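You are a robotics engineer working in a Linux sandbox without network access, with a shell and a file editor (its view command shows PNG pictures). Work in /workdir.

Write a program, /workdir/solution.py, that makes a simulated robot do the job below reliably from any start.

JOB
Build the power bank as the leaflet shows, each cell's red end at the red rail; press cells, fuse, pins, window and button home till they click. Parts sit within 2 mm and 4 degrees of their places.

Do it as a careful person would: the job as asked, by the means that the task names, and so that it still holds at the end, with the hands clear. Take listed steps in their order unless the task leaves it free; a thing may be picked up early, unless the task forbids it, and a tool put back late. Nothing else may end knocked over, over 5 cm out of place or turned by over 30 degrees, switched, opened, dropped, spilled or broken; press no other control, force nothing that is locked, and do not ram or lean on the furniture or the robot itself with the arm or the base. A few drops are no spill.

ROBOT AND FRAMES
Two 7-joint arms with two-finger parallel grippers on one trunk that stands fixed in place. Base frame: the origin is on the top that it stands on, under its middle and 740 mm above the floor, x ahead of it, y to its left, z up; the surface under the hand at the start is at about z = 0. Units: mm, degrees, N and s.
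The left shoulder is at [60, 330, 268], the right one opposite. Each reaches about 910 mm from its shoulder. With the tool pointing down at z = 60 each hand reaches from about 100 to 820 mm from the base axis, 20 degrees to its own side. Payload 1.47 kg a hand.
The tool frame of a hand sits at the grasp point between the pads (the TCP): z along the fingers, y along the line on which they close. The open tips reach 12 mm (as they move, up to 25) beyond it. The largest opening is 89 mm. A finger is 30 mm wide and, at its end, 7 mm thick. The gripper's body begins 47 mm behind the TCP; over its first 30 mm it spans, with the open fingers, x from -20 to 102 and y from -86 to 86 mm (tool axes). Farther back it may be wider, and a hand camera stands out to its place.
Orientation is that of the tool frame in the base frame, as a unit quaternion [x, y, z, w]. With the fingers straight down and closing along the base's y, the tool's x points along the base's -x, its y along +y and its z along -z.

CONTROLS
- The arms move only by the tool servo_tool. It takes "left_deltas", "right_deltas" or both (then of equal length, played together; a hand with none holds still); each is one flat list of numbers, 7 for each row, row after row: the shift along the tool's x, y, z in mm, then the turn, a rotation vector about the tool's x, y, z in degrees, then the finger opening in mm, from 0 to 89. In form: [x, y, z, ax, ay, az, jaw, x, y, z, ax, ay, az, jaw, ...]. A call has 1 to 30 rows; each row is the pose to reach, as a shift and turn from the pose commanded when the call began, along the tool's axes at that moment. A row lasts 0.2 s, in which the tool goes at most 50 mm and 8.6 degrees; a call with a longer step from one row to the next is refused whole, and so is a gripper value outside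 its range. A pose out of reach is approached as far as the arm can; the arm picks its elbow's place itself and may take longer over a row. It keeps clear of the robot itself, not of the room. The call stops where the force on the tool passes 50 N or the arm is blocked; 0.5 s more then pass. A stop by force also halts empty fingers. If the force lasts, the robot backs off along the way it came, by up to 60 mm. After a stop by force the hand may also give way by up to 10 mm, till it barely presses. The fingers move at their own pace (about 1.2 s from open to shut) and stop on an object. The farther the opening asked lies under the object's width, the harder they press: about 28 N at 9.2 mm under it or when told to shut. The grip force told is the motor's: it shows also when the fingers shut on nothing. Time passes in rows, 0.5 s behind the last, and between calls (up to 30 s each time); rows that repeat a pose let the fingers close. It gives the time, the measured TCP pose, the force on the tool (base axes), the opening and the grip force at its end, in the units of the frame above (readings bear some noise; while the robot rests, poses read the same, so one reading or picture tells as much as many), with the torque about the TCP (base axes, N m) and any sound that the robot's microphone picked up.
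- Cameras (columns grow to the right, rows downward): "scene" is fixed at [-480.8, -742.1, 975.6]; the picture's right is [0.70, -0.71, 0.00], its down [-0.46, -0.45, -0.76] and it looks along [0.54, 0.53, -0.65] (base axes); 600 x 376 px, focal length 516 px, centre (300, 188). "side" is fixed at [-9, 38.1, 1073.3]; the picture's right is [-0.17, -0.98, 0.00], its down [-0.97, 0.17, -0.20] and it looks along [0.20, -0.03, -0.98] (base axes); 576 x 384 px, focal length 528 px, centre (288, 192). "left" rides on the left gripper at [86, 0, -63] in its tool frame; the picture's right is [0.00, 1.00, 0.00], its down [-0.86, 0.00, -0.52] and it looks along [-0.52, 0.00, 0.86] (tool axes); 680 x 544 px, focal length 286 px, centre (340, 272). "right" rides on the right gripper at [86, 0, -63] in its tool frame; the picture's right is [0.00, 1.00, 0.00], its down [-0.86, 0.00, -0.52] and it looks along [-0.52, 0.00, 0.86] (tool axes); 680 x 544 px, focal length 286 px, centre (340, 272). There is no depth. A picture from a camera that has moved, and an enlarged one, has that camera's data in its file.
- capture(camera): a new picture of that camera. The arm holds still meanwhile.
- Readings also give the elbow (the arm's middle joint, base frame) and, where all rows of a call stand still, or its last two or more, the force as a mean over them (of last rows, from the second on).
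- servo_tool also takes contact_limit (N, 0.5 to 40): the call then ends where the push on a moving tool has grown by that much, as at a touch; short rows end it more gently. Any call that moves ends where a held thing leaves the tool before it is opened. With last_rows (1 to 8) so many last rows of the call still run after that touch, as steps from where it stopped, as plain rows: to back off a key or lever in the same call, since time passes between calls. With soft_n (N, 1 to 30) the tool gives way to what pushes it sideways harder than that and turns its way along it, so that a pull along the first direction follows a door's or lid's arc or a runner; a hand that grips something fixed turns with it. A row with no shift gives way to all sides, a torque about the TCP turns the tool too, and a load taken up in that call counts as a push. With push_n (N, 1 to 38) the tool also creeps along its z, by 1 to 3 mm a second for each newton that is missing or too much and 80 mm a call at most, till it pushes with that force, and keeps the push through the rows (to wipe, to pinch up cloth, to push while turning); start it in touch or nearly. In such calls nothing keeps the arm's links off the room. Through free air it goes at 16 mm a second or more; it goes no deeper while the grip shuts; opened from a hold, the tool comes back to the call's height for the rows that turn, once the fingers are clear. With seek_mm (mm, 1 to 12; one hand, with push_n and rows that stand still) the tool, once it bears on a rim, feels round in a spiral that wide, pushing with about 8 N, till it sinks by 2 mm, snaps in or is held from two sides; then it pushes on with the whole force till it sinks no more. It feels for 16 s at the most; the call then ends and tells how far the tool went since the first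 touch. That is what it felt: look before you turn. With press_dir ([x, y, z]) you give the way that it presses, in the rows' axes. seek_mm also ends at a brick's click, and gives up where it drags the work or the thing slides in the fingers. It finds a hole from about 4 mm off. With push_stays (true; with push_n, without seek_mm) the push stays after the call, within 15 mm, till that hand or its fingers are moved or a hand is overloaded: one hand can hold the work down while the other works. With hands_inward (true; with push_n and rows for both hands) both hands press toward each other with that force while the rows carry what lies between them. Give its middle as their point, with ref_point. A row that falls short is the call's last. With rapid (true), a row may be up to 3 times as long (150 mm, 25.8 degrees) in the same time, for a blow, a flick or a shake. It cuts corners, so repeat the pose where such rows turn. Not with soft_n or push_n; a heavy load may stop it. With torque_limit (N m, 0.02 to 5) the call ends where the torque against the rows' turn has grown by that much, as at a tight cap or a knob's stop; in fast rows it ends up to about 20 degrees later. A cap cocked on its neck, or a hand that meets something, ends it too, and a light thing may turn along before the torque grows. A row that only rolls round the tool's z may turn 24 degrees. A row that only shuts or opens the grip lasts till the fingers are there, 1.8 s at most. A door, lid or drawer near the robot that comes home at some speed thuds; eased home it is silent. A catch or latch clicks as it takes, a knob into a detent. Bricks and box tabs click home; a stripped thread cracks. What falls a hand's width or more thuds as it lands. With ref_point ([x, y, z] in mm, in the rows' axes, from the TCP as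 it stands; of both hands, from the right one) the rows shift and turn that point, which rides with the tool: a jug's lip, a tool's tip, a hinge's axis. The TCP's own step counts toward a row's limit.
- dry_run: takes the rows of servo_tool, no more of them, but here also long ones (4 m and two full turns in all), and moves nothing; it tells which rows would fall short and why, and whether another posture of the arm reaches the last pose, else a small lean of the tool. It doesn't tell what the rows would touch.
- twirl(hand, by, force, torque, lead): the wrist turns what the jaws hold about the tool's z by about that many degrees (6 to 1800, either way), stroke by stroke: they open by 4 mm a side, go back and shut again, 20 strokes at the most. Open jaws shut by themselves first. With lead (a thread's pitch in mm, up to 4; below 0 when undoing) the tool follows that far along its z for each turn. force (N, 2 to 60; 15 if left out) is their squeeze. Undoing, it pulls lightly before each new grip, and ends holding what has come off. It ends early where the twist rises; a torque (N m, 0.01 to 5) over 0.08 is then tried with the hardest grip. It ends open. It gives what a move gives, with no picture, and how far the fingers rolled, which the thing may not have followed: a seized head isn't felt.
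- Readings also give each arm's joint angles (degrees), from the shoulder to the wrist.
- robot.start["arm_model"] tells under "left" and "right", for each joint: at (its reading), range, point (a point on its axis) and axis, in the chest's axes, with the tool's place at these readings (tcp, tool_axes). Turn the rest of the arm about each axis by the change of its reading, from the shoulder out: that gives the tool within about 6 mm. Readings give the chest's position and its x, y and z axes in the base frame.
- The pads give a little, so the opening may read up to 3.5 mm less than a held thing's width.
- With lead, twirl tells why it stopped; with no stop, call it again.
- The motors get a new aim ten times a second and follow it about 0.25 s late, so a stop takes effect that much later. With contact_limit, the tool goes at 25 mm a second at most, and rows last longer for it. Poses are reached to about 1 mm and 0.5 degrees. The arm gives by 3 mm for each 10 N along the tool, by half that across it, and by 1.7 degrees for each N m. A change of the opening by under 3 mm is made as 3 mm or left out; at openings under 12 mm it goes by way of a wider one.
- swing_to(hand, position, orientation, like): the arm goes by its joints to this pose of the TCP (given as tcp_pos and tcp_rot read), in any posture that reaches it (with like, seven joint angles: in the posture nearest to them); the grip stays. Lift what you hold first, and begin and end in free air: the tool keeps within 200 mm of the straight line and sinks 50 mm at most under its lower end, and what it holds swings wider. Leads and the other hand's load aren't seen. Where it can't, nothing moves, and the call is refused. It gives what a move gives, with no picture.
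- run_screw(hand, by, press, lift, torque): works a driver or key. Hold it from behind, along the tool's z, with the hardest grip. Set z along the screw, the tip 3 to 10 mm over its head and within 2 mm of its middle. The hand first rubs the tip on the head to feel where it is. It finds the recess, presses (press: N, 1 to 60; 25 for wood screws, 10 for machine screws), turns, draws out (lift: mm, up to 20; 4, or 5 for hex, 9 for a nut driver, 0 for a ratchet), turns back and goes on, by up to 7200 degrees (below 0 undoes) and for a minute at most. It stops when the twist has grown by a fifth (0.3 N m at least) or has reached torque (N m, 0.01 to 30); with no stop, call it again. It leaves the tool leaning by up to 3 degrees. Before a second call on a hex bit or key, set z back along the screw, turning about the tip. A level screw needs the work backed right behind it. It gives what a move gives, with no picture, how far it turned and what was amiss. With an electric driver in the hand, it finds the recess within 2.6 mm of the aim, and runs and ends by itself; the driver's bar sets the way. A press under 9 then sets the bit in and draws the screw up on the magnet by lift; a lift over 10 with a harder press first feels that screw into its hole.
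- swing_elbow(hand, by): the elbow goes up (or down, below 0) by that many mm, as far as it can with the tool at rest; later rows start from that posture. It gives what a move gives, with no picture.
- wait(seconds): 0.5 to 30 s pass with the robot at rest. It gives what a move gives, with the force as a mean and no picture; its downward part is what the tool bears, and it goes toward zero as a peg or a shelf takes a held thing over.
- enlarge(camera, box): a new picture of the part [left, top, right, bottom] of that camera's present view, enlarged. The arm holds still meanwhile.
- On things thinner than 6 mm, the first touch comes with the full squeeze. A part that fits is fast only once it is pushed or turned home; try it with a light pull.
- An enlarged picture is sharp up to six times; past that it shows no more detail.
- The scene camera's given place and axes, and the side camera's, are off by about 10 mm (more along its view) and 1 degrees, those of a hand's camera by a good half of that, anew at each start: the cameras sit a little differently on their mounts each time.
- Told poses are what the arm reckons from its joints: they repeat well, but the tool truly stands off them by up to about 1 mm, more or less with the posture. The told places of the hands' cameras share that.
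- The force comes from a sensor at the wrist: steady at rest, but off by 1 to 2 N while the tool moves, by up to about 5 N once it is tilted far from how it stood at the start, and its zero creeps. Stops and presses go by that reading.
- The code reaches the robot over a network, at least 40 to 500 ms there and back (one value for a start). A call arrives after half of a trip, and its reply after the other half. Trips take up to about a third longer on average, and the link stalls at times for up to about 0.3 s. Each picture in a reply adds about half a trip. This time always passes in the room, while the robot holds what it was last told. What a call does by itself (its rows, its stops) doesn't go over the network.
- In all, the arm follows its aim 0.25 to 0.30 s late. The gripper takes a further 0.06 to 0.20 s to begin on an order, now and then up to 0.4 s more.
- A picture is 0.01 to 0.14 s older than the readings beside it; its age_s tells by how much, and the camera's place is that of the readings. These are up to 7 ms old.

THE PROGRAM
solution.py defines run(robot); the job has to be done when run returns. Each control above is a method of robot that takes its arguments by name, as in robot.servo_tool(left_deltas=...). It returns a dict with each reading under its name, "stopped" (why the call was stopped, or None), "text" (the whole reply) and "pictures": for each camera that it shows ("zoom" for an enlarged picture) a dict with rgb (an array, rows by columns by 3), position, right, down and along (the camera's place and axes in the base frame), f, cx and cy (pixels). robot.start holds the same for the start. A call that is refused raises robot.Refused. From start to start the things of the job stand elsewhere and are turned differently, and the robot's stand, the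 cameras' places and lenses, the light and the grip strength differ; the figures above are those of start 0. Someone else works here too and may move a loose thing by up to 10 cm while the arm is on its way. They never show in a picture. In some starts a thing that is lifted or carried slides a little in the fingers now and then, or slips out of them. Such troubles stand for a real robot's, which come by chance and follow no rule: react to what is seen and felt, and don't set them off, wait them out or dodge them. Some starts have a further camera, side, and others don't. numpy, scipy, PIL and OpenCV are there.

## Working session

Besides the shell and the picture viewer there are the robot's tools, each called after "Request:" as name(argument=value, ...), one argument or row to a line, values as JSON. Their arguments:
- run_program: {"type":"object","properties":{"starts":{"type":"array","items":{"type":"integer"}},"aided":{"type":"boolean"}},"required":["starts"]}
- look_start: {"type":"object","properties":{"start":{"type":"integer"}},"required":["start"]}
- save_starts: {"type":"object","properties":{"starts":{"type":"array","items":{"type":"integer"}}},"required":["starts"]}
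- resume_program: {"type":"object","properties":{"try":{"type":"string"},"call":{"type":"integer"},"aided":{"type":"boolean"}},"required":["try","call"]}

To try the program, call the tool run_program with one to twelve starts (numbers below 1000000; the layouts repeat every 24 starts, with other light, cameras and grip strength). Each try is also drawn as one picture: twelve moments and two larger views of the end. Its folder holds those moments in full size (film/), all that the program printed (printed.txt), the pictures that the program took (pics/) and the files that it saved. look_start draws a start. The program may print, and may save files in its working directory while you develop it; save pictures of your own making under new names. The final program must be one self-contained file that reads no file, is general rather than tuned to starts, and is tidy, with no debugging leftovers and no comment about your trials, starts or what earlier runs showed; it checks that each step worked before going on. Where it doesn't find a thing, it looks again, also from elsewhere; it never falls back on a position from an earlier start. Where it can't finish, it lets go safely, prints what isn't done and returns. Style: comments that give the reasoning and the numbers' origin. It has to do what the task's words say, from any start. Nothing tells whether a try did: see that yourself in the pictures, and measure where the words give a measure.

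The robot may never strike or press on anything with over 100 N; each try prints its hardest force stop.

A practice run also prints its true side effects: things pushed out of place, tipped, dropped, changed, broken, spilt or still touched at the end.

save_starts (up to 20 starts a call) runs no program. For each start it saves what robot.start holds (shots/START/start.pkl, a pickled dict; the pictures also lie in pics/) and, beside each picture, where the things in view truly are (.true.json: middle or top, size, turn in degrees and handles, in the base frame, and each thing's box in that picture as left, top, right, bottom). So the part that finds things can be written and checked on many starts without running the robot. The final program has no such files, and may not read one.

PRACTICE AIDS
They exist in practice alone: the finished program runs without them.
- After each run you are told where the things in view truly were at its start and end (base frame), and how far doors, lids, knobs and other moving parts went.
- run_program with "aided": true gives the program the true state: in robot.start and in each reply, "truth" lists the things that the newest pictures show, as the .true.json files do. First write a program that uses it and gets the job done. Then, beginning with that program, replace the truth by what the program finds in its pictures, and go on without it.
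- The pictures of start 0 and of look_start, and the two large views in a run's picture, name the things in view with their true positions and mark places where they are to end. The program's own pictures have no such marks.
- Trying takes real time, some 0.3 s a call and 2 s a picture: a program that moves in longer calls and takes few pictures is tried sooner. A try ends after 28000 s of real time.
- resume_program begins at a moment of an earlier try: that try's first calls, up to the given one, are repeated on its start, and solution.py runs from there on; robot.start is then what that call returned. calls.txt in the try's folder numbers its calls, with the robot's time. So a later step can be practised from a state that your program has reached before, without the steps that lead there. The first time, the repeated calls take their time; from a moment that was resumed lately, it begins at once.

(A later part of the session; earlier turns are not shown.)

Request:
run_program(
  starts=[55,36,85,38,39,41],
)

```text
start 55: the program ran to its end; ended at 2118 s after 1144 calls; force stops 0; side effects: none; picture: runs/042_start55/film.png
truly, at the start (base frame, mm): power bank case middle [174.0, -76.0, 13.0], turned -91.0 degrees; socket board middle [185.0, 380.0, 8.0], turned -158.0 degrees; torch module middle [254.0, 371.0, 8.0], turned -162.0 degrees; cell pad middle [228.0, -312.0, 14.0], turned -90.0 degrees; cell pad middle [183.0, -312.0, 14.0], turned -90.0 degrees; power bank lid middle [310.0, -312.0, 18.0], turned -90.0 degrees; flat fuse middle [273.0, -1.0, 3.0], turned 44.0 degrees; round cell middle [269.0, 295.0, 13.0], turned -94.0 degrees; round cell middle [313.0, 239.0, 14.0], turned 90.0 degrees; round cell middle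 [313.0, 203.0, 14.0], turned -90.0 degrees; round cell middle [313.0, 167.0, 14.0], turned -90.0 degrees; round cell middle [313.0, 131.0, 14.0], turned 90.0 degrees; round cell middle [313.0, 95.0, 14.0], turned -90.0 degrees; corner pin middle [211.0, 257.0, 11.0], turned 143.0 degrees; corner pin middle [303.0, 357.0, 7.0], turned 114.0 degrees; corner pin middle [253.0, 246.0, 11.0], turned 76.0 degrees
truly, at the end (base frame, mm): power bank case middle [209.0, -58.0, 13.0], turned -92.0 degrees; socket board middle [189.0, -126.0, 11.0], turned -92.0 degrees; torch module middle [231.0, -127.0, 11.0], turned -92.0 degrees; cell pad middle [229.0, -42.0, 25.0], turned 88.0 degrees; cell pad middle [189.0, -41.0, 24.0], turned -92.0 degrees; power bank lid middle [208.0, -58.0, 26.0], turned -92.0 degrees; flat fuse middle [214.0, -127.0, 14.0], turned -92.0 degrees; round cell middle [211.0, 14.0, 13.0], turned -92.0 degrees; round cell middle [209.0, -53.0, 12.0], turned -92.0 degrees; round cell middle [210.0, -31.0, 13.0], turned -92.0 degrees; round cell middle [210.0, -8.0, 13.0], turned -92.0 degrees; round cell middle [208.0, -75.0, 13.0], turned -92.0 degrees; round cell middle [207.0, -97.0, 13.0], turned -92.0 degrees; corner pin middle [233.0, -155.0, 16.0], turned 102.0 degrees; corner pin middle [184.0, 39.0, 16.0], turned 89.0 degrees; corner pin middle [177.0, -153.0, 16.0], turned -85.0 degrees

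start 36: the program ran to its end; ended at 1812 s after 1045 calls; force stops 0; side effects: none; picture: runs/042_start36/film.png
truly, at the start (base frame, mm): power bank case middle [188.0, -72.0, 13.0], turned -85.0 degrees; socket board middle [372.0, 353.0, 8.0], turned 80.0 degrees; torch module middle [161.0, 200.0, 12.0], turned -16.0 degrees; cell pad middle [228.0, -312.0, 14.0], turned -90.0 degrees; cell pad middle [183.0, -312.0, 14.0], turned -90.0 degrees; power bank lid middle [310.0, -312.0, 18.0], turned -90.0 degrees; flat fuse middle [279.0, 25.0, 3.0], turned 162.0 degrees; round cell middle [305.0, 390.0, 9.0], turned 6.0 degrees; round cell middle [313.0, 239.0, 14.0], turned 90.0 degrees; round cell middle [313.0, 203.0, 14.0], turned -90.0 degrees; round cell middle [313.0, 167.0, 14.0], turned -90.0 degrees; round cell middle [313.0, 131.0, 14.0], turned 90.0 degrees; round cell middle [313.0, 95.0, 14.0], turned -90.0 degrees; corner pin middle [221.0, 251.0, 11.0], turned 24.0 degrees; corner pin middle [215.0, 411.0, 7.0], turned 29.0 degrees; corner pin middle [271.0, 292.0, 11.0], turned -82.0 degrees
truly, at the end (base frame, mm): power bank case middle [215.0, -63.0, 13.0], turned -84.0 degrees; socket board middle [204.0, -133.0, 11.0], turned -84.0 degrees; torch module middle [246.0, -128.0, 11.0], turned -84.0 degrees; cell pad middle [233.0, -47.0, 25.0], turned 96.0 degrees; cell pad middle [193.0, -49.0, 25.0], turned -84.0 degrees; power bank lid middle [215.0, -63.0, 26.0], turned -84.0 degrees; flat fuse middle [229.0, -130.0, 14.0], turned -84.0 degrees; round cell middle [208.0, 9.0, 13.0], turned -84.0 degrees; round cell middle [216.0, -80.0, 12.0], turned -84.0 degrees; round cell middle [210.0, -13.0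, 13.0], turned -84.0 degrees; round cell middle [212.0, -36.0, 13.0], turned -84.0 degrees; round cell middle [218.0, -102.0, 13.0], turned -84.0 degrees; round cell middle [214.0, -58.0, 13.0], turned -84.0 degrees; corner pin middle [196.0, -162.0, 16.0], turned -71.0 degrees; corner pin middle [252.0, -156.0, 16.0], turned -71.0 degrees; corner pin middle [233.0, 36.0, 16.0], turned -73.0 degrees

start 85: the program ran to its end; ended at 1727 s after 1142 calls; force stops 0; side effects: none; picture: runs/042_start85/film.png
truly, at the start (base frame, mm): power bank case middle [213.0, -70.0, 13.0], turned -90.0 degrees; socket board middle [312.0, 279.0, 12.0], turned 71.0 degrees; torch module middle [182.0, 375.0, 8.0], turned 79.0 degrees; cell pad middle [229.0, -308.0, 14.0], turned -88.0 degrees; cell pad middle [184.0, -310.0, 14.0], turned -88.0 degrees; power bank lid middle [311.0, -305.0, 18.0], turned -88.0 degrees; flat fuse middle [214.0, 160.0, 7.0], turned 160.0 degrees; round cell middle [384.0, 359.0, 9.0], turned -14.0 degrees; round cell middle [313.0, 239.0, 14.0], turned 90.0 degrees; round cell middle [313.0, 203.0, 14.0], turned -90.0 degrees; round cell middle [313.0, 167.0, 14.0], turned -90.0 degrees; round cell middle [313.0, 131.0, 14.0], turned 90.0 degrees; round cell middle [313.0, 95.0, 14.0], turned -90.0 degrees; corner pin middle [130.0, 257.0, 7.0], turned -148.0 degrees; corner pin middle [284.0, 342.0, 7.0], turned -63.0 degrees; corner pin middle [224.0, 313.0, 10.0], turned 57.0 degrees
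truly, at the end (base frame, mm): power bank case middle [210.0, -62.0, 13.0], turned -90.0 degrees; socket board middle [193.0, -130.0, 11.0], turned -90.0 degrees; torch module middle [235.0, -129.0, 11.0], turned -90.0 degrees; cell pad middle [189.0, -46.0, 25.0], turned 91.0 degrees; cell pad middle [229.0, -45.0, 25.0], turned -90.0 degrees; power bank lid middle [209.0, -62.0, 26.0], turned -89.0 degrees; flat fuse middle [218.0, -129.0, 14.0], turned -89.0 degrees; round cell middle [209.0, 10.0, 12.0], turned -90.0 degrees; round cell middle [210.0, -101.0, 13.0], turned -89.0 degrees; round cell middle [209.0, -34.0, 13.0], turned -89.0 degrees; round cell middle [209.0, -12.0, 12.0], turned -89.0 degrees; round cell middle [209.0, -57.0, 12.0], turned -90.0 degrees; round cell middle [210.0, -79.0, 13.0], turned -89.0 degrees; corner pin middle [237.0, 35.0, 16.0], turned 34.0 degrees; corner pin middle [182.0, -159.0, 16.0], turned 91.0 degrees; corner pin middle [181.0, 34.0, 16.0], turned 84.0 degrees

start 38: the program ran to its end; ended at 1858 s after 1192 calls; force stops 0; side effects: none; picture: runs/042_start38/film.png
truly, at the start (base frame, mm): power bank case middle [213.0, -70.0, 13.0], turned -90.0 degrees; socket board middle [258.0, 335.0, 8.0], turned 173.0 degrees; torch module middle [168.0, 404.0, 8.0], turned -115.0 degrees; cell pad middle [232.0, -311.0, 14.0], turned -90.0 degrees; cell pad middle [187.0, -312.0, 14.0], turned -90.0 degrees; power bank lid middle [314.0, -311.0, 18.0], turned -90.0 degrees; flat fuse middle [214.0, 136.0, 7.0], turned -60.0 degrees; round cell middle [293.0, 396.0, 9.0], turned -64.0 degrees; round cell middle [224.0, 231.0, 13.0], turned 150.0 degrees; round cell middle [313.0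, 203.0, 14.0], turned -90.0 degrees; round cell middle [313.0, 167.0, 14.0], turned -90.0 degrees; round cell middle [313.0, 131.0, 14.0], turned 90.0 degrees; round cell middle [313.0, 95.0, 14.0], turned -90.0 degrees; corner pin middle [198.0, 356.0, 7.0], turned 146.0 degrees; corner pin middle [167.0, 198.0, 11.0], turned 18.0 degrees; corner pin middle [359.0, 323.0, 7.0], turned 86.0 degrees
truly, at the end (base frame, mm): power bank case middle [207.0, -68.0, 13.0], turned -90.0 degrees; socket board middle [190.0, -136.0, 11.0], turned -90.0 degrees; torch module middle [232.0, -136.0, 11.0], turned -90.0 degrees; cell pad middle [227.0, -52.0, 25.0], turned -90.0 degrees; cell pad middle [187.0, -50.0, 25.0], turned 90.0 degrees; power bank lid middle [207.0, -68.0, 26.0], turned -90.0 degrees; flat fuse middle [215.0, -136.0, 14.0], turned -90.0 degrees; round cell middle [207.0, 4.0, 13.0], turned -90.0 degrees; round cell middle [207.0, -107.0, 13.0], turned -90.0 degrees; round cell middle [207.0, -40.0, 13.0], turned -90.0 degrees; round cell middle [207.0, -18.0, 13.0], turned -90.0 degrees; round cell middle [207.0, -62.0, 12.0], turned -90.0 degrees; round cell middle [207.0, -85.0, 12.0], turned -90.0 degrees; corner pin middle [235.0, -164.0, 16.0], turned 102.0 degrees; corner pin middle [179.0, -164.0, 16.0], turned -123.0 degrees; corner pin middle [235.0, 29.0, 16.0], turned -139.0 degrees

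start 39: the program ran to its end; ended at 1912 s after 1154 calls; force stops 0; side effects: none; picture: runs/042_start39/film.png
truly, at the start (base frame, mm): power bank case middle [192.0, -61.0, 13.0], turned -42.0 degrees; socket board middle [317.0, 363.0, 8.0], turned -126.0 degrees; torch module middle [388.0, 250.0, 8.0], turned 111.0 degrees; cell pad middle [228.0, -312.0, 14.0], turned -90.0 degrees; cell pad middle [183.0, -312.0, 14.0], turned -90.0 degrees; power bank lid middle [310.0, -312.0, 18.0], turned -90.0 degrees; flat fuse middle [238.0, 150.0, 15.0], turned -90.0 degrees; round cell middle [313.0, 275.0, 14.0], turned -90.0 degrees; round cell middle [313.0, 239.0, 14.0], turned 90.0 degrees; round cell middle [313.0, 203.0, 14.0], turned -90.0 degrees; round cell middle [313.0, 167.0, 14.0], turned -90.0 degrees; round cell middle [313.0, 131.0, 14.0], turned 90.0 degrees; round cell middle [313.0, 95.0, 14.0], turned -90.0 degrees; corner pin middle [249.0, 322.0, 7.0], turned 25.0 degrees; corner pin middle [388.0, 205.0, 7.0], turned -6.0 degrees; corner pin middle [203.0, 263.0, 11.0], turned 50.0 degrees
truly, at the end (base frame, mm): power bank case middle [275.0, -62.0, 13.0], turned -42.0 degrees; socket board middle [314.0, -120.0, 11.0], turned -42.0 degrees; torch module middle [342.0, -89.0, 11.0], turned -42.0 degrees; cell pad middle [276.0, -36.0, 25.0], turned 138.0 degrees; cell pad middle [249.0, -66.0, 25.0], turned 138.0 degrees; power bank lid middle [274.0, -62.0, 26.0], turned -42.0 degrees; flat fuse middle [330.0, -102.0, 14.0], turned 138.0 degrees; round cell middle [238.0, -28.0, 13.0], turned -42.0 degrees; round cell middle [287.0, -73.0, 13.0], turned -42.0 degrees; round cell middle [254.0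, -43.0, 13.0], turned -42.0 degrees; round cell middle [221.0, -13.0, 13.0], turned -42.0 degrees; round cell middle [271.0, -58.0, 12.0], turned -42.0 degrees; round cell middle [303.0, -88.0, 13.0], turned -43.0 degrees; corner pin middle [327.0, -148.0, 17.0], turned 125.0 degrees; corner pin middle [184.0, -17.0, 16.0], turned 149.0 degrees; corner pin middle [365.0, -106.0, 16.0], turned 107.0 degrees

start 41: the program ran to its end; ended at 1775 s after 1101 calls; force stops 0; side effects: none; picture: runs/042_start41/film.png
truly, at the start (base frame, mm): power bank case middle [197.0, -112.0, 13.0], turned -15.0 degrees; socket board middle [176.0, 391.0, 8.0], turned 124.0 degrees; torch module middle [350.0, 325.0, 8.0], turned -8.0 degrees; cell pad middle [228.0, -312.0, 14.0], turned -90.0 degrees; cell pad middle [183.0, -312.0, 14.0], turned -90.0 degrees; power bank lid middle [310.0, -312.0, 18.0], turned -90.0 degrees; flat fuse middle [215.0, 73.0, 9.0], turned -89.0 degrees; round cell middle [303.0, 270.0, 14.0], turned -88.0 degrees; round cell middle [304.0, 234.0, 14.0], turned 92.0 degrees; round cell middle [305.0, 198.0, 14.0], turned -88.0 degrees; round cell middle [213.0, 182.0, 13.0], turned 168.0 degrees; round cell middle [307.0, 126.0, 14.0], turned 92.0 degrees; round cell middle [305.0, 69.0, 13.0], turned 95.0 degrees; corner pin middle [284.0, 319.0, 7.0], turned -124.0 degrees; corner pin middle [220.0, 261.0, 11.0], turned 2.0 degrees; corner pin middle [320.0, 400.0, 7.0], turned 78.0 degrees
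truly, at the end (base frame, mm): power bank case middle [250.0, -108.0, 13.0], turned -15.0 degrees; torch module middle [322.0, -102.0, 11.0], turned -16.0 degrees; cell pad middle [239.0, -84.0, 25.0], turned 165.0 degrees; cell pad middle [229.0, -123.0, 25.0], turned -15.0 degrees; power bank lid middle [250.0, -108.0, 26.0], turned -15.0 degrees; round cell middle [202.0, -95.0, 13.0], turned -16.0 degrees; round cell middle [266.0, -112.0, 12.0], turned -16.0 degrees; round cell middle [180.0, -89.0, 13.0], turned -15.0 degrees; round cell middle [223.0, -101.0, 13.0], turned -16.0 degrees; round cell middle [245.0, -107.0, 12.0], turned -15.0 degrees; round cell middle [288.0, -118.0, 12.0], turned -15.0 degrees; corner pin middle [164.0, -56.0, 16.0], turned -25.0 degrees; corner pin middle [149.0, -110.0, 16.0], turned -4.0 degrees; corner pin middle [350.0, -106.0, 16.0], turned -30.0 degrees; corner pin middle [336.0, -160.0, 16.0], turned 154.0 degrees; display window middle [310.0, -144.0, 31.0], turned 165.0 degrees
```

```bash
cd /workdir; W=330 python3 dev/sm.py 042 | grep -E "^#|<|!!|drag|SLIP|end"
```

```text
# 042_start36 
17 but c983: i92 R69 PUT_DOWN !!!! 1005  [] stopped in row 1 (right hand): LEFT [SLIP] i94 L31 (1:2N z0.2) o1.2 *
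18 end c1042:
# 042_start38 
1 tor c106: i89 R83 <FAILED the right hand missed the torch 125> <gone torch [168.37 404.02   7.48]> i90 [drag] i91 [drag] i91 [drag] i90 R98(rough) i95 L18 (1:0N z-0.1) o3.4
18 end c1189:
# 042_start39 
2 fus c158: i98 R19 !!!! 177  [] stopped in row 6 (right hand): LEFT [SLIP] i98 L98 PUT_DOWN i101 R67 HAND_OVER (7:12N z0.5) o3.5 (6:11N z5.4) * (1:9N z2.3)
4 cel c317: i81 L13 hold20/78[0,3,10]p067 [SLIP] i79 L9 !!!! 362  [] stopped in row 3 (left hand): LEFT [SLIP] i85 L12 o9.6 home71p078 (6:9N z4.8) * (1:7N z3.0)
11 lid c642: home71p121 i85 L12 hold50/86[0,5,-0]p126 [SLIP] i86 L10 !!!! 700  [] stopped in row 3 (left hand): LEFT [SLIP] home69p135 i87 L11 hold75/82[0,0,1]p139 (3:7N z0.5) o-0.5
18 end c1150:
# 042_start41 
18 end c1098:
# 042_start55 
2 fus c202: i90 L84 PUT_DOWN i98 R67 <FAILED the right hand missed the fuse 241> <gone fuse [310.49  -0.51   2.55]> i98 L129 PUT_DOWN i96 R64 <FAILED the fingers met something at the fuse 303> i102 R71 HAND_OVER (5:10N z-0.4) o2.6 (6:11N z5.0) * (1:8N z2.1)
18 end c1138:
# 042_start85 
2 fus c167: i93 [drag] i93 R93 PUT_DOWN i97 R69 HAND_OVER (5:10N z0.3) o3.3 (6:12N z4.7) * (1:10N z1.7)
11 lid c633: <FAILED no lid is to be seen 633> i87 R11 (1:1N z0.6) o-0.4
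14 pin c832: i94 [drag] i101 R52 HAND_OVER (7:11N z6.1) o5.2 (7:11N z4.5) * (1:9N z2.9)
18 end c1141:
```

View /workdir/runs/042_start39/film.png

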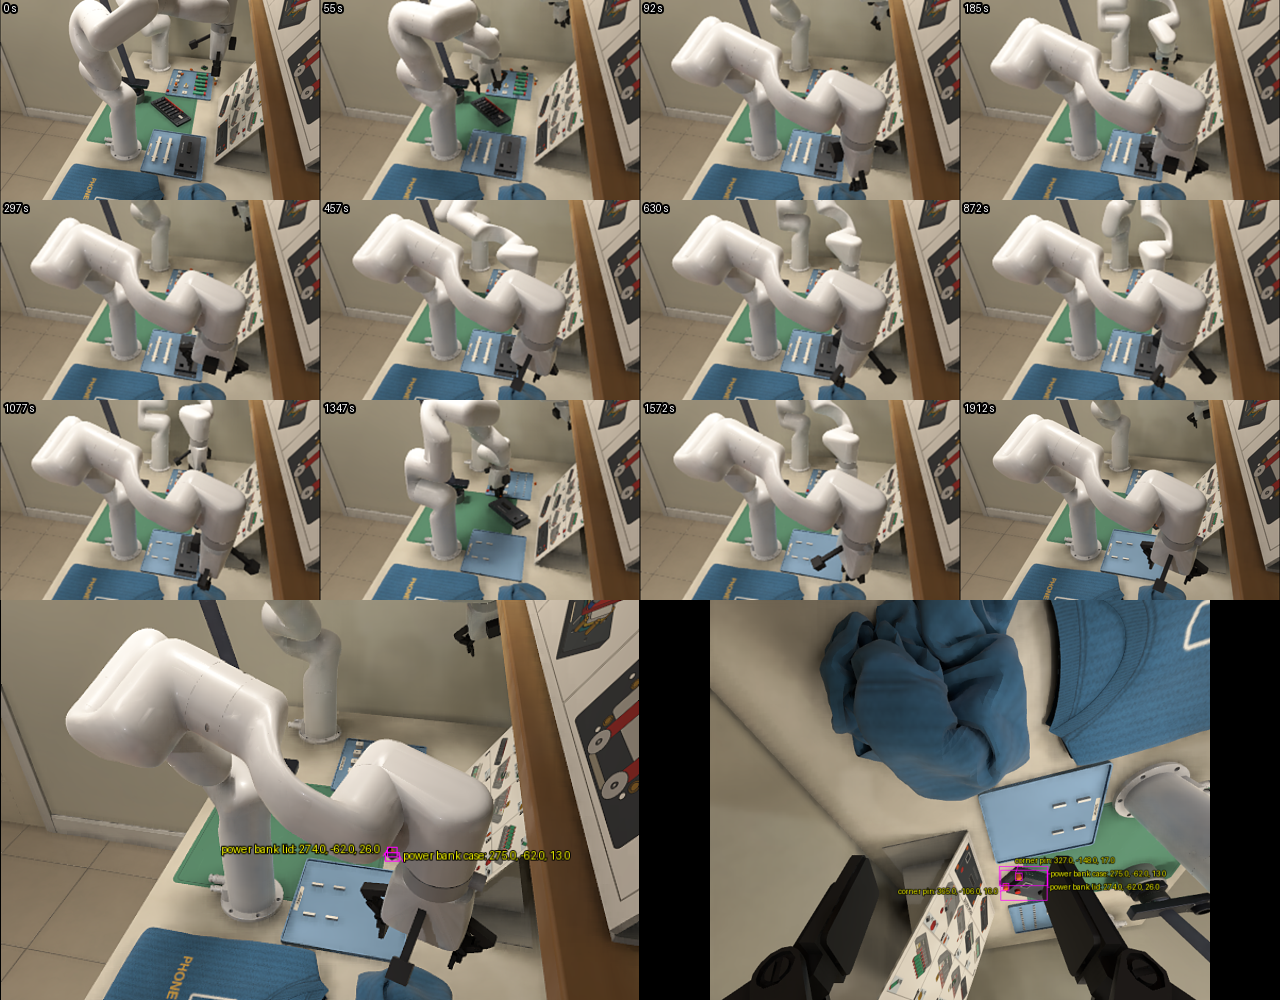

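Request:
run_program(
  starts=[66,67,44,45,46,31],
)

```text
start 66: the program ran to its end; ended at 1793 s after 1024 calls; force stops 0; side effects: none; picture: runs/043_start66/film.png
truly, at the start (base frame, mm): power bank case middle [170.0, -85.0, 13.0], turned -7.0 degrees; socket board middle [236.0, 256.0, 12.0], turned -44.0 degrees; torch module middle [187.0, 347.0, 8.0], turned 105.0 degrees; cell pad middle [228.0, -312.0, 14.0], turned -90.0 degrees; cell pad middle [183.0, -312.0, 14.0], turned -90.0 degrees; power bank lid middle [310.0, -312.0, 18.0], turned -90.0 degrees; flat fuse middle [214.0, 135.0, 7.0], turned -101.0 degrees; round cell middle [313.0, 275.0, 14.0], turned -90.0 degrees; round cell middle [323.0, 344.0, 9.0], turned -34.0 degrees; round cell middle [313.0, 203.0, 14.0], turned -90.0 degrees; round cell middle [313.0, 167.0, 14.0], turned -90.0 degrees; round cell middle [313.0, 131.0, 14.0], turned 90.0 degrees; round cell middle [313.0, 95.0, 14.0], turned -90.0 degrees; corner pin middle [127.0, 169.0, 7.0], turned 50.0 degrees; corner pin middle [255.0, 348.0, 7.0], turned 105.0 degrees; corner pin middle [211.0, 275.0, 11.0], turned 91.0 degrees
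truly, at the end (base frame, mm): power bank case middle [246.0, -126.0, 13.0], turned -7.0 degrees; socket board middle [311.0, -151.0, 11.0], turned -7.0 degrees; torch module middle [316.0, -109.0, 11.0], turned -7.0 degrees; cell pad middle [228.0, -144.0, 25.0], turned 173.0 degrees; cell pad middle [232.0, -104.0, 25.0], turned 174.0 degrees; power bank lid middle [310.0, -312.0, 18.0], turned -90.0 degrees; flat fuse middle [314.0, -126.0, 14.0], turned 174.0 degrees; round cell middle [263.0, -128.0, 13.0], turned -7.0 degrees; round cell middle [175.0, -118.0, 13.0], turned -6.0 degrees; round cell middle [285.0, -131.0, 12.0], turned -7.0 degrees; round cell middle [197.0, -121.0, 13.0], turned -7.0 degrees; round cell middle [241.0, -126.0, 13.0], turned -7.0 degrees; round cell middle [219.0, -123.0, 12.0], turned -7.0 degrees; corner pin middle [127.0, 169.0, 7.0], turned 50.0 degrees; corner pin middle [255.0, 348.0, 7.0], turned 105.0 degrees; corner pin middle [211.0, 276.0, 11.0], turned 91.0 degrees
                            ~~~~~~~~~~~~^^^^^^^^^^^^^
  File "solution.py", line 1982, in set_out
    raise NoWay(f'no hand can get at the {part.name}')
<run_path>.NoWay: no hand can get at the torch

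start 67: the program ran to its end; ended at 1841 s after 1168 calls; force stops 0; side effects: none; picture: runs/043_start67/film.png
truly, at the start (base frame, mm): power bank case middle [213.0, -70.0, 13.0], turned -90.0 degrees; socket board middle [219.0, 223.0, 12.0], turned 80.0 degrees; torch module middle [164.0, 373.0, 8.0], turned -36.0 degrees; cell pad middle [228.0, -312.0, 14.0], turned -90.0 degrees; cell pad middle [183.0, -312.0, 14.0], turned -90.0 degrees; power bank lid middle [310.0, -312.0, 18.0], turned -90.0 degrees; flat fuse middle [213.0, 138.0, 7.0], turned 3.0 degrees; round cell middle [313.0, 275.0, 14.0], turned -90.0 degrees; round cell middle [313.0, 239.0, 14.0], turned 90.0 degrees; round cell middle [313.0, 203.0, 14.0], turned -90.0 degrees; round cell middle [313.0, 167.0, 14.0], turned -90.0 degrees; round cell middle [313.0, 131.0, 14.0], turned 90.0 degrees; round cell middle [353.0, 12.0, 9.0], turned -99.0 degrees; corner pin middle [283.0, 302.0, 11.0], turned -112.0 degrees; corner pin middle [159.0, 177.0, 11.0], turned -19.0 degrees; corner pin middle [140.0, 248.0, 10.0], turned -164.0 degrees
truly, at the end (base frame, mm): power bank case middle [209.0, -63.0, 13.0], turned -90.0 degrees; socket board middle [192.0, -131.0, 11.0], turned -90.0 degrees; torch module middle [234.0, -131.0, 11.0], turned -89.0 degrees; cell pad middle [228.0, -45.0, 25.0], turned 90.0 degrees; cell pad middle [189.0, -46.0, 25.0], turned -90.0 degrees; power bank lid middle [209.0, -63.0, 26.0], turned -89.0 degrees; flat fuse middle [217.0, -131.0, 14.0], turned -89.0 degrees; round cell middle [208.0, 9.0, 12.0], turned -90.0 degrees; round cell middle [209.0, -58.0, 13.0], turned -89.0 degrees; round cell middle [209.0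, -102.0, 13.0], turned -89.0 degrees; round cell middle [208.0, -36.0, 13.0], turned -89.0 degrees; round cell middle [209.0, -80.0, 12.0], turned -90.0 degrees; round cell middle [208.0, -13.0, 12.0], turned 90.0 degrees; corner pin middle [180.0, 33.0, 16.0], turned 104.0 degrees; corner pin middle [236.0, 34.0, 16.0], turned -123.0 degrees; corner pin middle [181.0, -160.0, 16.0], turned -58.0 degrees

start 44: the program ran to its end; ended at 1478 s after 974 calls; force stops 0; side effects: none; picture: runs/043_start44/film.png
truly, at the start (base frame, mm): power bank case middle [226.0, -76.0, 13.0], turned -93.0 degrees; socket board middle [384.0, 348.0, 8.0], turned -59.0 degrees; torch module middle [170.0, 404.0, 8.0], turned 132.0 degrees; cell pad middle [228.0, -312.0, 14.0], turned -90.0 degrees; cell pad middle [183.0, -312.0, 14.0], turned -90.0 degrees; power bank lid middle [310.0, -312.0, 18.0], turned -90.0 degrees; flat fuse middle [238.0, 150.0, 15.0], turned -90.0 degrees; round cell middle [313.0, 275.0, 14.0], turned -90.0 degrees; round cell middle [313.0, 239.0, 14.0], turned 90.0 degrees; round cell middle [313.0, 203.0, 14.0], turned -90.0 degrees; round cell middle [313.0, 167.0, 14.0], turned -90.0 degrees; round cell middle [313.0, 131.0, 14.0], turned 90.0 degrees; round cell middle [313.0, 95.0, 14.0], turned -90.0 degrees; corner pin middle [251.0, 188.0, 11.0], turned 47.0 degrees; corner pin middle [376.0, 171.0, 10.0], turned 0.0 degrees; corner pin middle [231.0, 352.0, 7.0], turned 142.0 degrees
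truly, at the end (base frame, mm): power bank case middle [221.0, -78.0, 13.0], turned -94.0 degrees; socket board middle [200.0, -144.0, 11.0], turned -94.0 degrees; torch module middle [242.0, -147.0, 11.0], turned -94.0 degrees; cell pad middle [242.0, -62.0, 25.0], turned -94.0 degrees; cell pad middle [203.0, -60.0, 25.0], turned -94.0 degrees; power bank lid middle [221.0, -78.0, 26.0], turned -94.0 degrees; flat fuse middle [225.0, -146.0, 14.0], turned -93.0 degrees; round cell middle [223.0, -50.0, 13.0], turned -93.0 degrees; round cell middle [219.0, -116.0, 12.0], turned -94.0 degrees; round cell middle [222.0, -72.0, 13.0], turned -93.0 degrees; round cell middle [226.0, -6.0, 12.0], turned -94.0 degrees; round cell middle [224.0, -28.0, 13.0], turned -94.0 degrees; round cell middle [220.0, -94.0, 13.0], turned -93.0 degrees; corner pin middle [199.0, 20.0, 17.0], turned 48.0 degrees; corner pin middle [187.0, -172.0, 16.0], turned -86.0 degrees; corner pin middle [243.0, -176.0, 15.0], turned 56.0 degrees

start 45: the program ran to its end; ended at 1570 s after 1034 calls; force stops 0; side effects: none; picture: runs/043_start45/film.png
truly, at the start (base frame, mm): power bank case middle [226.0, -76.0, 13.0], turned -91.0 degrees; socket board middle [179.0, 389.0, 8.0], turned 58.0 degrees; torch module middle [309.0, 358.0, 8.0], turned 98.0 degrees; cell pad middle [228.0, -312.0, 14.0], turned -90.0 degrees; cell pad middle [183.0, -312.0, 14.0], turned -90.0 degrees; power bank lid middle [310.0, -312.0, 18.0], turned -90.0 degrees; flat fuse middle [233.0, 125.0, 7.0], turned -161.0 degrees; round cell middle [213.0, 334.0, 9.0], turned 70.0 degrees; round cell middle [313.0, 239.0, 14.0], turned 90.0 degrees; round cell middle [313.0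, 203.0, 14.0], turned -90.0 degrees; round cell middle [313.0, 167.0, 14.0], turned -90.0 degrees; round cell middle [313.0, 131.0, 14.0], turned 90.0 degrees; round cell middle [329.0, 76.0, 13.0], turned 87.0 degrees; corner pin middle [238.0, 189.0, 11.0], turned 161.0 degrees; corner pin middle [344.0, 294.0, 11.0], turned -175.0 degrees; corner pin middle [230.0, 275.0, 11.0], turned -54.0 degrees
truly, at the end (base frame, mm): power bank case middle [221.0, -66.0, 13.0], turned -92.0 degrees; socket board middle [201.0, -133.0, 11.0], turned -93.0 degrees; torch module middle [243.0, -135.0, 11.0], turned -92.0 degrees; cell pad middle [242.0, -51.0, 24.0], turned 88.0 degrees; cell pad middle [202.0, -48.0, 24.0], turned -93.0 degrees; power bank lid middle [221.0, -66.0, 26.0], turned -92.0 degrees; flat fuse middle [226.0, -134.0, 14.0], turned 88.0 degrees; round cell middle [224.0, 6.0, 13.0], turned -93.0 degrees; round cell middle [219.0, -105.0, 12.0], turned -92.0 degrees; round cell middle [223.0, -16.0, 12.0], turned -92.0 degrees; round cell middle [221.0, -61.0, 13.0], turned -92.0 degrees; round cell middle [220.0, -83.0, 12.0], turned -91.0 degrees; round cell middle [222.0, -38.0, 13.0], turned -92.0 degrees; corner pin middle [253.0, 29.0, 16.0], turned -101.0 degrees; corner pin middle [245.0, -164.0, 15.0], turned -104.0 degrees; corner pin middle [197.0, 32.0, 16.0], turned -108.0 degrees

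start 46: the program ran to its end; ended at 1734 s after 1098 calls; force stops 0; side effects: none; picture: runs/043_start46/film.png
truly, at the start (base frame, mm): power bank case middle [192.0, -68.0, 13.0], turned 95.0 degrees; socket board middle [233.0, 254.0, 12.0], turned 160.0 degrees; torch module middle [170.0, 212.0, 12.0], turned -46.0 degrees; cell pad middle [228.0, -312.0, 14.0], turned -90.0 degrees; cell pad middle [183.0, -312.0, 14.0], turned -90.0 degrees; power bank lid middle [310.0, -312.0, 18.0], turned -90.0 degrees; flat fuse middle [151.0, 56.0, 7.0], turned 0.0 degrees; round cell middle [247.0, 350.0, 9.0], turned -137.0 degrees; round cell middle [313.0, 239.0, 14.0], turned 90.0 degrees; round cell middle [313.0, 203.0, 14.0], turned -90.0 degrees; round cell middle [313.0, 167.0, 14.0], turned -90.0 degrees; round cell middle [313.0, 131.0, 14.0], turned 90.0 degrees; round cell middle [313.0, 95.0, 14.0], turned -90.0 degrees; corner pin middle [310.0, 304.0, 11.0], turned -155.0 degrees; corner pin middle [361.0, 362.0, 7.0], turned 134.0 degrees; corner pin middle [386.0, 262.0, 7.0], turned 162.0 degrees
truly, at the end (base frame, mm): power bank case middle [215.0, -66.0, 13.0], turned 96.0 degrees; socket board middle [224.0, 4.0, 11.0], turned 96.0 degrees; torch module middle [182.0, -1.0, 11.0], turned 97.0 degrees; cell pad middle [197.0, -84.0, 25.0], turned 96.0 degrees; cell pad middle [236.0, -80.0, 25.0], turned -84.0 degrees; power bank lid middle [215.0, -66.0, 26.0], turned 96.0 degrees; flat fuse middle [199.0, 1.0, 14.0], turned 97.0 degrees; round cell middle [222.0, -137.0, 13.0], turned 96.0 degrees; round cell middle [215.0, -71.0, 13.0], turned 97.0 degrees; round cell middle [220.0, -115.0, 12.0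], turned 96.0 degrees; round cell middle [218.0, -93.0, 13.0], turned 96.0 degrees; round cell middle [210.0, -27.0, 12.0], turned 96.0 degrees; round cell middle [213.0, -49.0, 13.0], turned 96.0 degrees; corner pin middle [232.0, 33.0, 16.0], turned -54.0 degrees; corner pin middle [176.0, 27.0, 16.0], turned -71.0 degrees; corner pin middle [197.0, -164.0, 16.0], turned -26.0 degrees

start 31: the program ran to its end; ended at 1997 s after 1122 calls; force stops 0; side effects: none; picture: runs/043_start31/film.png
truly, at the start (base frame, mm): power bank case middle [174.0, -76.0, 13.0], turned -91.0 degrees; socket board middle [185.0, 380.0, 8.0], turned -158.0 degrees; torch module middle [254.0, 371.0, 8.0], turned -162.0 degrees; cell pad middle [228.0, -312.0, 14.0], turned -90.0 degrees; cell pad middle [183.0, -312.0, 14.0], turned -90.0 degrees; power bank lid middle [310.0, -312.0, 18.0], turned -90.0 degrees; flat fuse middle [273.0, -1.0, 3.0], turned 44.0 degrees; round cell middle [269.0, 295.0, 13.0], turned -94.0 degrees; round cell middle [313.0, 239.0, 14.0], turned 90.0 degrees; round cell middle [313.0, 203.0, 14.0], turned -90.0 degrees; round cell middle [313.0, 167.0, 14.0], turned -90.0 degrees; round cell middle [313.0, 131.0, 14.0], turned 90.0 degrees; round cell middle [313.0, 95.0, 14.0], turned -90.0 degrees; corner pin middle [211.0, 257.0, 11.0], turned 143.0 degrees; corner pin middle [303.0, 357.0, 7.0], turned 114.0 degrees; corner pin middle [253.0, 246.0, 11.0], turned 76.0 degrees
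truly, at the end (base frame, mm): power bank case middle [210.0, -57.0, 13.0], turned -92.0 degrees; socket board middle [190.0, -124.0, 11.0], turned -92.0 degrees; torch module middle [232.0, -126.0, 11.0], turned -92.0 degrees; cell pad middle [231.0, -41.0, 24.0], turned 88.0 degrees; cell pad middle [191.0, -39.0, 24.0], turned -92.0 degrees; power bank lid middle [210.0, -56.0, 26.0], turned -92.0 degrees; flat fuse middle [215.0, -125.0, 14.0], turned -93.0 degrees; round cell middle [213.0, 15.0, 12.0], turned -92.0 degrees; round cell middle [209.0, -74.0, 12.0], turned -92.0 degrees; round cell middle [211.0, -29.0, 13.0], turned -92.0 degrees; round cell middle [212.0, -7.0, 13.0], turned -92.0 degrees; round cell middle [210.0, -51.0, 12.0], turned -92.0 degrees; round cell middle [208.0, -96.0, 12.0], turned -92.0 degrees; corner pin middle [234.0, -154.0, 16.0], turned 100.0 degrees; corner pin middle [186.0, 41.0, 16.0], turned -97.0 degrees; corner pin middle [178.0, -152.0, 16.0], turned -79.0 degrees
```

```bash
cd /workdir; W=400 python3 dev/sm.py 043 | grep -E "^#|<|!!|drag|SLIP|end"; echo; awk '/==== 1 /,0' runs/043_start66/log.txt | cut -c1-220 | head -120
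```

```text
# 043_start31 
0 boa c76: i85 L9 i87 i76 L90 <FAILED the left hand missed the board 127> <gone board [185.13 379.9    7.31]> i80 R95 PUT_DOWN i84 L20 (1:0N z-0.8) o2.7 home68p042
18 end c1119:
# 043_start44 
12 pin c560: i101 R51 hov1 <FAILED the pin is not under the hand 571> <gone pin [253.64 188.39  10.93]> i96 R56 HAND_OVER (8:12N z5.2) o4.2 (6:12N z6.0) * (1:9N z2.8)
18 end c970:
# 043_start45 
18 end c1033:
# 043_start46 
6 cel c414: i81 L13 <FAILED the fingers met something at the cell 429> i84 L12 o10.0 (6:10N z4.8) * (1:8N z2.9)
18 end c1094:
# 043_start66 
2 fus c204: i72 R54 <FAILED the fingers met something at the fuse 217> i91 R106 PUT_DOWN i97 L65 HAND_OVER (5:8N z-0.5) o2.5 (6:12N z5.3) * (1:10N z2.3)
11 lid c659: home52p122 home40p124 <FAILED the torch has left its place 670> i83 NOPLAN <FAILED no hand can get at the torch 703> i90 NOPLAN <FAILED no hand can get at the torch 740> i87 NOPLAN <FAILED no hand can get at the torch 778> i79 NOPLAN <FAILED no hand can get at the torch 807> i97 NOPLAN <FAILED no hand can get at the torch 847> i95 NOPLAN <FAILED no hand can get at the torch 883> i90 N
# 043_start67 
2 fus c170: i97 [drag] i95 L85 PUT_DOWN i103 R64 HAND_OVER hold54/70[8,-5,30]p050 (6:11N z0.1) o3.1 (6:11N z5.5) * (1:9N z2.4)
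5 cel c370: i88 L12 !!!! 388  [] stopped in row 3 (left hand): LEFT [SLIP] i80 L11 o9.5 home71p077 (5:7N z4.9) * (1:7N z3.0)
13 pin c774: i98 R75 PUT_DOWN i101 R47 !!!! 819  [] stopped in row 3 (right hand): LEFT [SLIP] i100 R48 HAND_OVER (8:11N z5.2) o4.1 (6:12N z5.7) * (1:9N z3.1)
18 end c1163:

==== 1 torch call 127 clock 244 real 249 cpu 72 rss 265
settle torch 2 [np.float64(0.63), np.float64(0.64), np.float64(0.71), np.float64(0.71), np.float64(0.71)]
inspect torch 0.71 [185.92 348.2    6.61] [185.88 347.87   7.66] up [-0. -0.  1.]
plan [(70.1, 'right', 26.0, 2), (80.1, 'left', 26.0, 2), (86.6, 'left', 26.0, 2), (96.6, 'left', 26.0, 2), (109.1, 'left', 16.0, 10)] picks 11 {'left': 11, 'right': 11}
   dry right ok
grasp right 26.0 [-11.     0.    28.12] [ 0. -0. -1.]  foot [11.93]
hover torch 0.76 [ 1.43 -0.44 -0.21  0.08 -0.13  0.1 ] lean 0.0 p035
approach [-0.54 -0.35 -0.43] #142 276.3 right [197.2, 350.5, 37.5] F [0.1, 0.1, 0.4] gap 32.6 0.0 
approach [ 0.09  0.26 -0.03] #143 277.8 right [198.0, 350.1, 26.9] F [0.3, -0.1, 0.4] gap 32.6 0.1 
closed #144 279.1 right [198.0, 350.1, 27.0] F [0.3, -0.1, 0.5] gap 25.9 28.1 
   dry right ok
   dry right ok
proceed put_down 50.0
put down torch 70 [(26, [261.0, -30.0, 26.0]), (27, [260.0, -36.0, 27.0]), (27, [250.0, -19.0, 26.0])]
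   dry right ok
approach [ 0.22  0.3  -0.75] #151 292.0 right [261.3, -30.3, 27.2] F [-0.2, -0.6, 2.7] gap 25.9 28.2 
let go #152 293.3 right [261.3, -30.2, 27.0] F [-0.1, 0.2, 0.1] gap 31.8 0.0 
settle torch 2 [np.float64(0.64), np.float64(0.63), np.float64(0.7), np.float64(0.7), np.float64(0.7)]
fallen torch [250.18 -30.34   7.8 ] [(0.82, [251.0, -30.0, 7.0], np.True_), (0.82, [250.0, -30.0, 8.0], np.True_), (0.82, [250.0, -30.0, 8.0], np.True_), (0.82, [250.0, -30.0, 8.0], np.True_)] p036
inspect torch 0.82 [250.18 -30.34   7.8 ] [250.82 -29.57   7.43] up [-0.01 -1.   -0.07]
plan [(51.3, 'right', 26.0, 2), (53.4, 'left', 26.0, 2), (149.9, 'right', 26.0, 2), (151.0, 'left', 26.0, 2), (152.3, 'left', 26.0, 2)] picks 22 {'left': 11, 'right': 11}
grasp right 26.0 [-9.5   0.   20.62] [-1. -0. -0.]  foot [227.67]
hover torch 0.9 [ 0.25 -0.71  0.01  0.01 -0.    0.03] lean 4.0 p038
approach [ 0.26  1.03 -0.34] #167 328.8 right [266.3, -31.2, 38.5] F [-0.1, -0.1, -0.1] gap 31.8 0.0 
approach [-0.65  0.38  0.02] #168 330.3 right [266.1, -30.6, 27.9] F [-0.1, 0.3, -0.1] gap 31.8 0.0 
closed #169 331.6 right [266.0, -30.1, 28.1] F [0.0, 0.3, 0.4] gap 25.9 28.3 
proceed hand_over 35.3
hold torch 0.8 [ 0.41  0.09 -0.13] or 0.86 [ 3.58 -3.36  6.62] gap 25.9 p039
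meet 0.45 [-1.07  1.01 -0.06  0.83 -0.6   0.85]
meet 0.44 [-0.93  0.9  -0.13  0.94 -0.67  0.81]
meet part 0.44 [-0.31 -0.19 -0.3   2.16  1.07  0.63]
approach [ 0.19 -0.31  0.17] #183 349.9 left [338.4, 24.0, 212.3] F [0.2, -0.7, -0.7] gap 21.5 0.1 
closed #184 351.4 left [338.2, 23.2, 212.3] F [0.0, -2.5, -0.6] gap 15.2 27.8 
given #186 354.2 left [338.4, 24.1, 212.2] F [0.2, -1.0, -0.3] gap 15.2 27.7 
proceed install 13.4
hold torch 0.6 [ 0.2  -0.37 -0.92] or 0.61 [16.82  6.48 32.11] gap 15.2 p042
case  0.81 [-0.61  0.98 -0.28 -0.13] p042
approach [-0.21 -0.51  0.27] #193 364.3 left [322.5, -108.0, 53.2] F [0.0, -0.7, -0.3] gap 15.2 27.5 
hold torch 0.62 [ 0.15 -0.26 -0.55] or 0.62 [-1.78  1.13 -5.86] gap 15.2 p043
case near 0.64 [-0.86  0.13 -0.28 -0.  ] p043
approach [ 0.21 -0.11 -0.13] #196 367.1 left [321.5, -108.3, 39.6] F [-0.3, -0.8, -0.5] gap 14.8 28.4 
   push [0.22 0.08 0.13] [-0.6 -0.2  0.1]
set torch nudge (0, 0) drop 3.5 over [0.21 0.11 3.63]
let go #197 368.8 left [321.4, -108.2, 39.6] F [0.0, -0.7, -0.3] gap 21.8 0.1 
case  0.83 [-0.06  0.33  0.27  0.24] p044
home torch 0.56 [-0.15 -0.15  0.31  0.68  0.1  -0.07] p044
home torch 0.62 [-0.16 -0.63  0.3   0.83  0.03 -0.43] p046
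==== 2 fuse call 204 clock 376 real 323 cpu 86 rss 265
settle fuse 2 [np.float64(0.72), np.float64(0.72), np.float64(0.58), np.float64(0.58), np.float64(0.41)]
inspect fuse 0.72 [213.32 136.01   7.92] [213.7  136.35   7.06] up [ 0.01  1.   -0.01]
plan [(54.4, 'right', 18.8, 2), (61.6, 'right', 18.8, 2), (62.9, 'left', 18.8, 2), (63.6, 'right', 18.8, 2), (64.0, 'right', 18.8, 2)] picks 16 {'left': 38, 'right': 38}
grasp right 18.8 [-10.95   0.    21.36] [-1.  0.  0.]  foot [130.88]
hover fuse 0.88 [ 0.94 -0.88 -0.3   0.01 -0.04  0.03] lean 1.0 p049
approach [0.6  0.64 0.14] #215 401.4 right [228.5, 132.3, 37.1] F [0.1, -0.1, 1.1] gap 24.8 0.1 
approach [  0.26  -0.11 -10.37] #216 402.7 right [228.3, 133.1, 37.4] F [0.8, -0.9, 2.0] gap 24.8 0.1 ["stopped in row 3 (right hand): the force on the tool changed by as much as was asked; the commanded pose now lies on
FAILED the fingers met something at the fuse 217
found parts tray 0.64 [256.94 185.33   8.1 ]
  not parts tray 0.64 [256.9  185.31   0.1 ]
settle fuse 2 [np.float64(0.84), np.float64(0.84), np.float64(0.89), np.float64(0.89), np.float64(0.89), np.float64(0.91), np.float64(0.91), np.float64(0.91)]
inspect fuse 0.91 [214.63 135.47   6.76] [213.51 135.98   8.06] up [-0.  1. -0.]
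plan [(106.4, 'right', 18.8, 2), (106.6, 'left', 18.8, 2), (114.3, 'right', 18.8, 2), (114.9, 'left', 18.8, 2), (116.5, 'left', 18.8, 2)] picks 32 {'left': 38, 'right': 38}
grasp right 18.8 [-18.58   0.    19.1 ] [ 0.71 -0.    0.71]  foot [141.09]
hover fuse 0.91 [ 1.69 -0.64 -0.39  0.   -0.02  0.27] lean 45.0 p056
approach [0.37 0.3  0.47] #258 477.4 right [224.1, 133.9, 40.6] F [-0.2, 0.3, 0.4] gap 24.8 0.1 
approach [0.19 0.38 0.27] #259 478.9 right [217.3, 135.3, 33.4] F [0.0, 0.2, -0.1] gap 24.8 0.1 
closed #260 480.2 right [217.7, 135.2, 33.6] F [0.0, 0.1, 0.3] gap 18.9 27.8 
proceed put_down 50.0
put down fuse 66 [(77, [311.0, -22.0, 30.0]), (77, [311.0, -22.0, 30.0]), (78, [242.0, -20.0, 30.0])]
approach [-0.08  0.9  -0.17] #264 492.6 right [311.9, -21.5, 29.9] F [-0.3, 0.0, 0.3] gap 18.9 27.8 
let go #265 494.3 right [311.6, -21.6, 29.7] F [-0.4, -0.1, 0.3] gap 24.8 0.1 
settle fuse 2 [np.float64(0.92), np.float64(0.92), np.float64(0.97), np.float64(0.97), np.float64(0.97)]
inspect fuse 0.97 [310.86 -19.68   4.17] [309.34 -18.54   2.73] up [0. 1. 0.]
plan [(65.3, 'left', 18.8, 2), (66.9, 'right', 18.8, 2), (128.3, 'left', 18.8, 2), (129.1, 'right', 18.8, 2), (130.2, 'left', 18.8, 2)] picks 22 {'left': 38, 'right': 38}
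grasp left 18.8 [-10.95   0.    23.26] [-1.  0.  0.]  foot [254.23]
hover fuse 0.95 [-0.02 -0.03  0.24  0.07  0.09 -0.07] lean 0.0 p059
approach [-1.   -0.37 -0.29] #277 517.8 left [316.2, -29.5, 35.5] F [-0.1, -0.8, -0.5] gap 25.2 0.0 
approach [0.1  0.95 0.11] #278 519.3 left [315.6, -31.1, 24.9] F [-0.2, -0.8, -0.1] gap 25.2 0.0 
closed #279 520.8 left [315.7, -31.0, 25.0] F [0.1, -0.4, -0.2] gap 18.9 28.1 
proceed hand_over 33.9
hold fuse 0.87 [0.03 0.19 0.99] or 0.87 [-0.21  0.37  1.61] gap 18.9 p060
meet 0.67 [-0.13 -0.    0.03 -0.11 -0.65 -1.11]
meet 0.68 [-0.2   0.    0.22 -0.19 -0.73 -1.18]
meet part 0.98 [ 0.2  -0.19  0.07 -0.16 -0.04  0.17]
approach [ 0.74 -0.52 -0.1 ] #291 540.2 right [334.9, -23.0, 212.0] F [-0.1, -0.1, 0.3] gap 11.8 0.0 
closed #292 541.5 right [333.9, -23.1, 211.8] F [-0.1, -0.2, 0.3] gap 5.2 25.8 
given #294 544.1 right [333.9, -23.1, 211.9] F [-0.2, 0.1, 0.3] gap 5.2 26.6 
proceed install 6.4
hold fuse 0.66 [ 0.25  0.28 -0.09] or 0.72 [ -2.89   2.06 -15.43] gap 5.2 p063
case  0.82 [ 0.92 -1.08  0.78  0.15] p063
approach [ 0.16  0.06 -0.2 ] #302 556.7 right [320.7, -125.2, 56.0] F [-0.4, -0.1, 0.1] gap 5.2 26.5 
hold fuse 0.73 [ 0.06  0.   -0.11] or 0.65 [ 4.67 -3.87  5.82] gap 5.2 p064
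case near 0.69 [-0.25 -0.08 -0.01 -0.  ] p064
approach [-0.21  0.6  -1.92] #305 559.7 right [321.0, -124.8, 48.2] F [0.5, -0.2, 0.9] gap 5.2 27.0 ["stopped in row 3 (right hand): the force on the tool changed by as much as was asked; the commanded pose now lies on t
   push [0.29 0.58 1.92] [ 0.6 -0.4  1. ]
   push [0.09 0.38 1.62] [0.5 0.7 3.7]
   push [0.49 0.28 1.32] [0.7 0.  5.5]
   push [0.99 0.28 0.82] [ 0.4 -0.8  8. ]
   push [ 0.89  0.38 -0.48] [ 0.8 -0.9  8.3]
   ease [-1.1 -0.5  0. ] [-0.46 -0.54 -0.28] [0.9 0.5 2.8]
set fuse nudge (0, 0) drop 3.0 over [0.92 0.64 2.52]
let go #311 565.9 right [319.9, -126.9, 44.9] F [-0.1, 0.0, -0.1] gap 11.8 0.1 
case  0.78 [-1.26 -0.3  -0.07  0.05] p065
home fuse 0.85 [-0.1  -0.67  4.02 -0.   -0.1  -0.77] p065
approach [ 0.04 -0.03 -6.83] #318 577.7 right [316.9, -125.2, 52.0] F [0.0, 0.3, 1.0] gap 0.0 22.4 ["stopped in row 6 (right hand): the force on the tool changed by as much as was asked; the commanded pose now lies on th
   push [0.   0.03 6.83] [0.1 0.1 0.9]
   push [0.2  0.23 6.83] [-0.3  0.   2.4]
   push [0.4  0.23 6.63] [-0.4  0.4  6.4]
   push [0.7  0.43 6.23] [-0.8  0.2  8.1]
   push [0.8  0.43 5.83] [-0.6  0.3 10.3]
   push [0.5  0.13 5.33] [-0.2  0.3 11.6]
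   !! 324 servo_tool ['heard: snap'] None
   push [-0.1   0.43  2.33] [-0.7  0.6 10.5]
   ease [-1.6 -1.5  0.1] [-0.45  0.26 -0.4 ] [1.1 0.2 2.3]
case  0.77 [-1.09 -1.04 -0.34 -0.12] p066
home fuse 0.77 [-0.28 -0.12  0.16  0.74 -0.01  0.14] p066
==== 3 cell call 329 clock 588 real 442 cpu 111 rss 265
settle cell 2 [np.float64(0.74), np.float64(0.74), np.float64(0.8), np.float64(0.8), np.float64(0.8)]
inspect cell 0.8 [321.85 343.84   8.53] [321.56 343.9    9.07] up [-0.04  1.   -0.  ]
plan [(18.2, 'left', 65.0, 10), (19.3, 'left', 65.0, 10), (22.1, 'left', 65.0, 2), (22.2, 'left', 65.0, 2), (23.1, 'left', 65.0, 2)] picks 36 {'left': 26, 'right': 22}
   dry left ok
```

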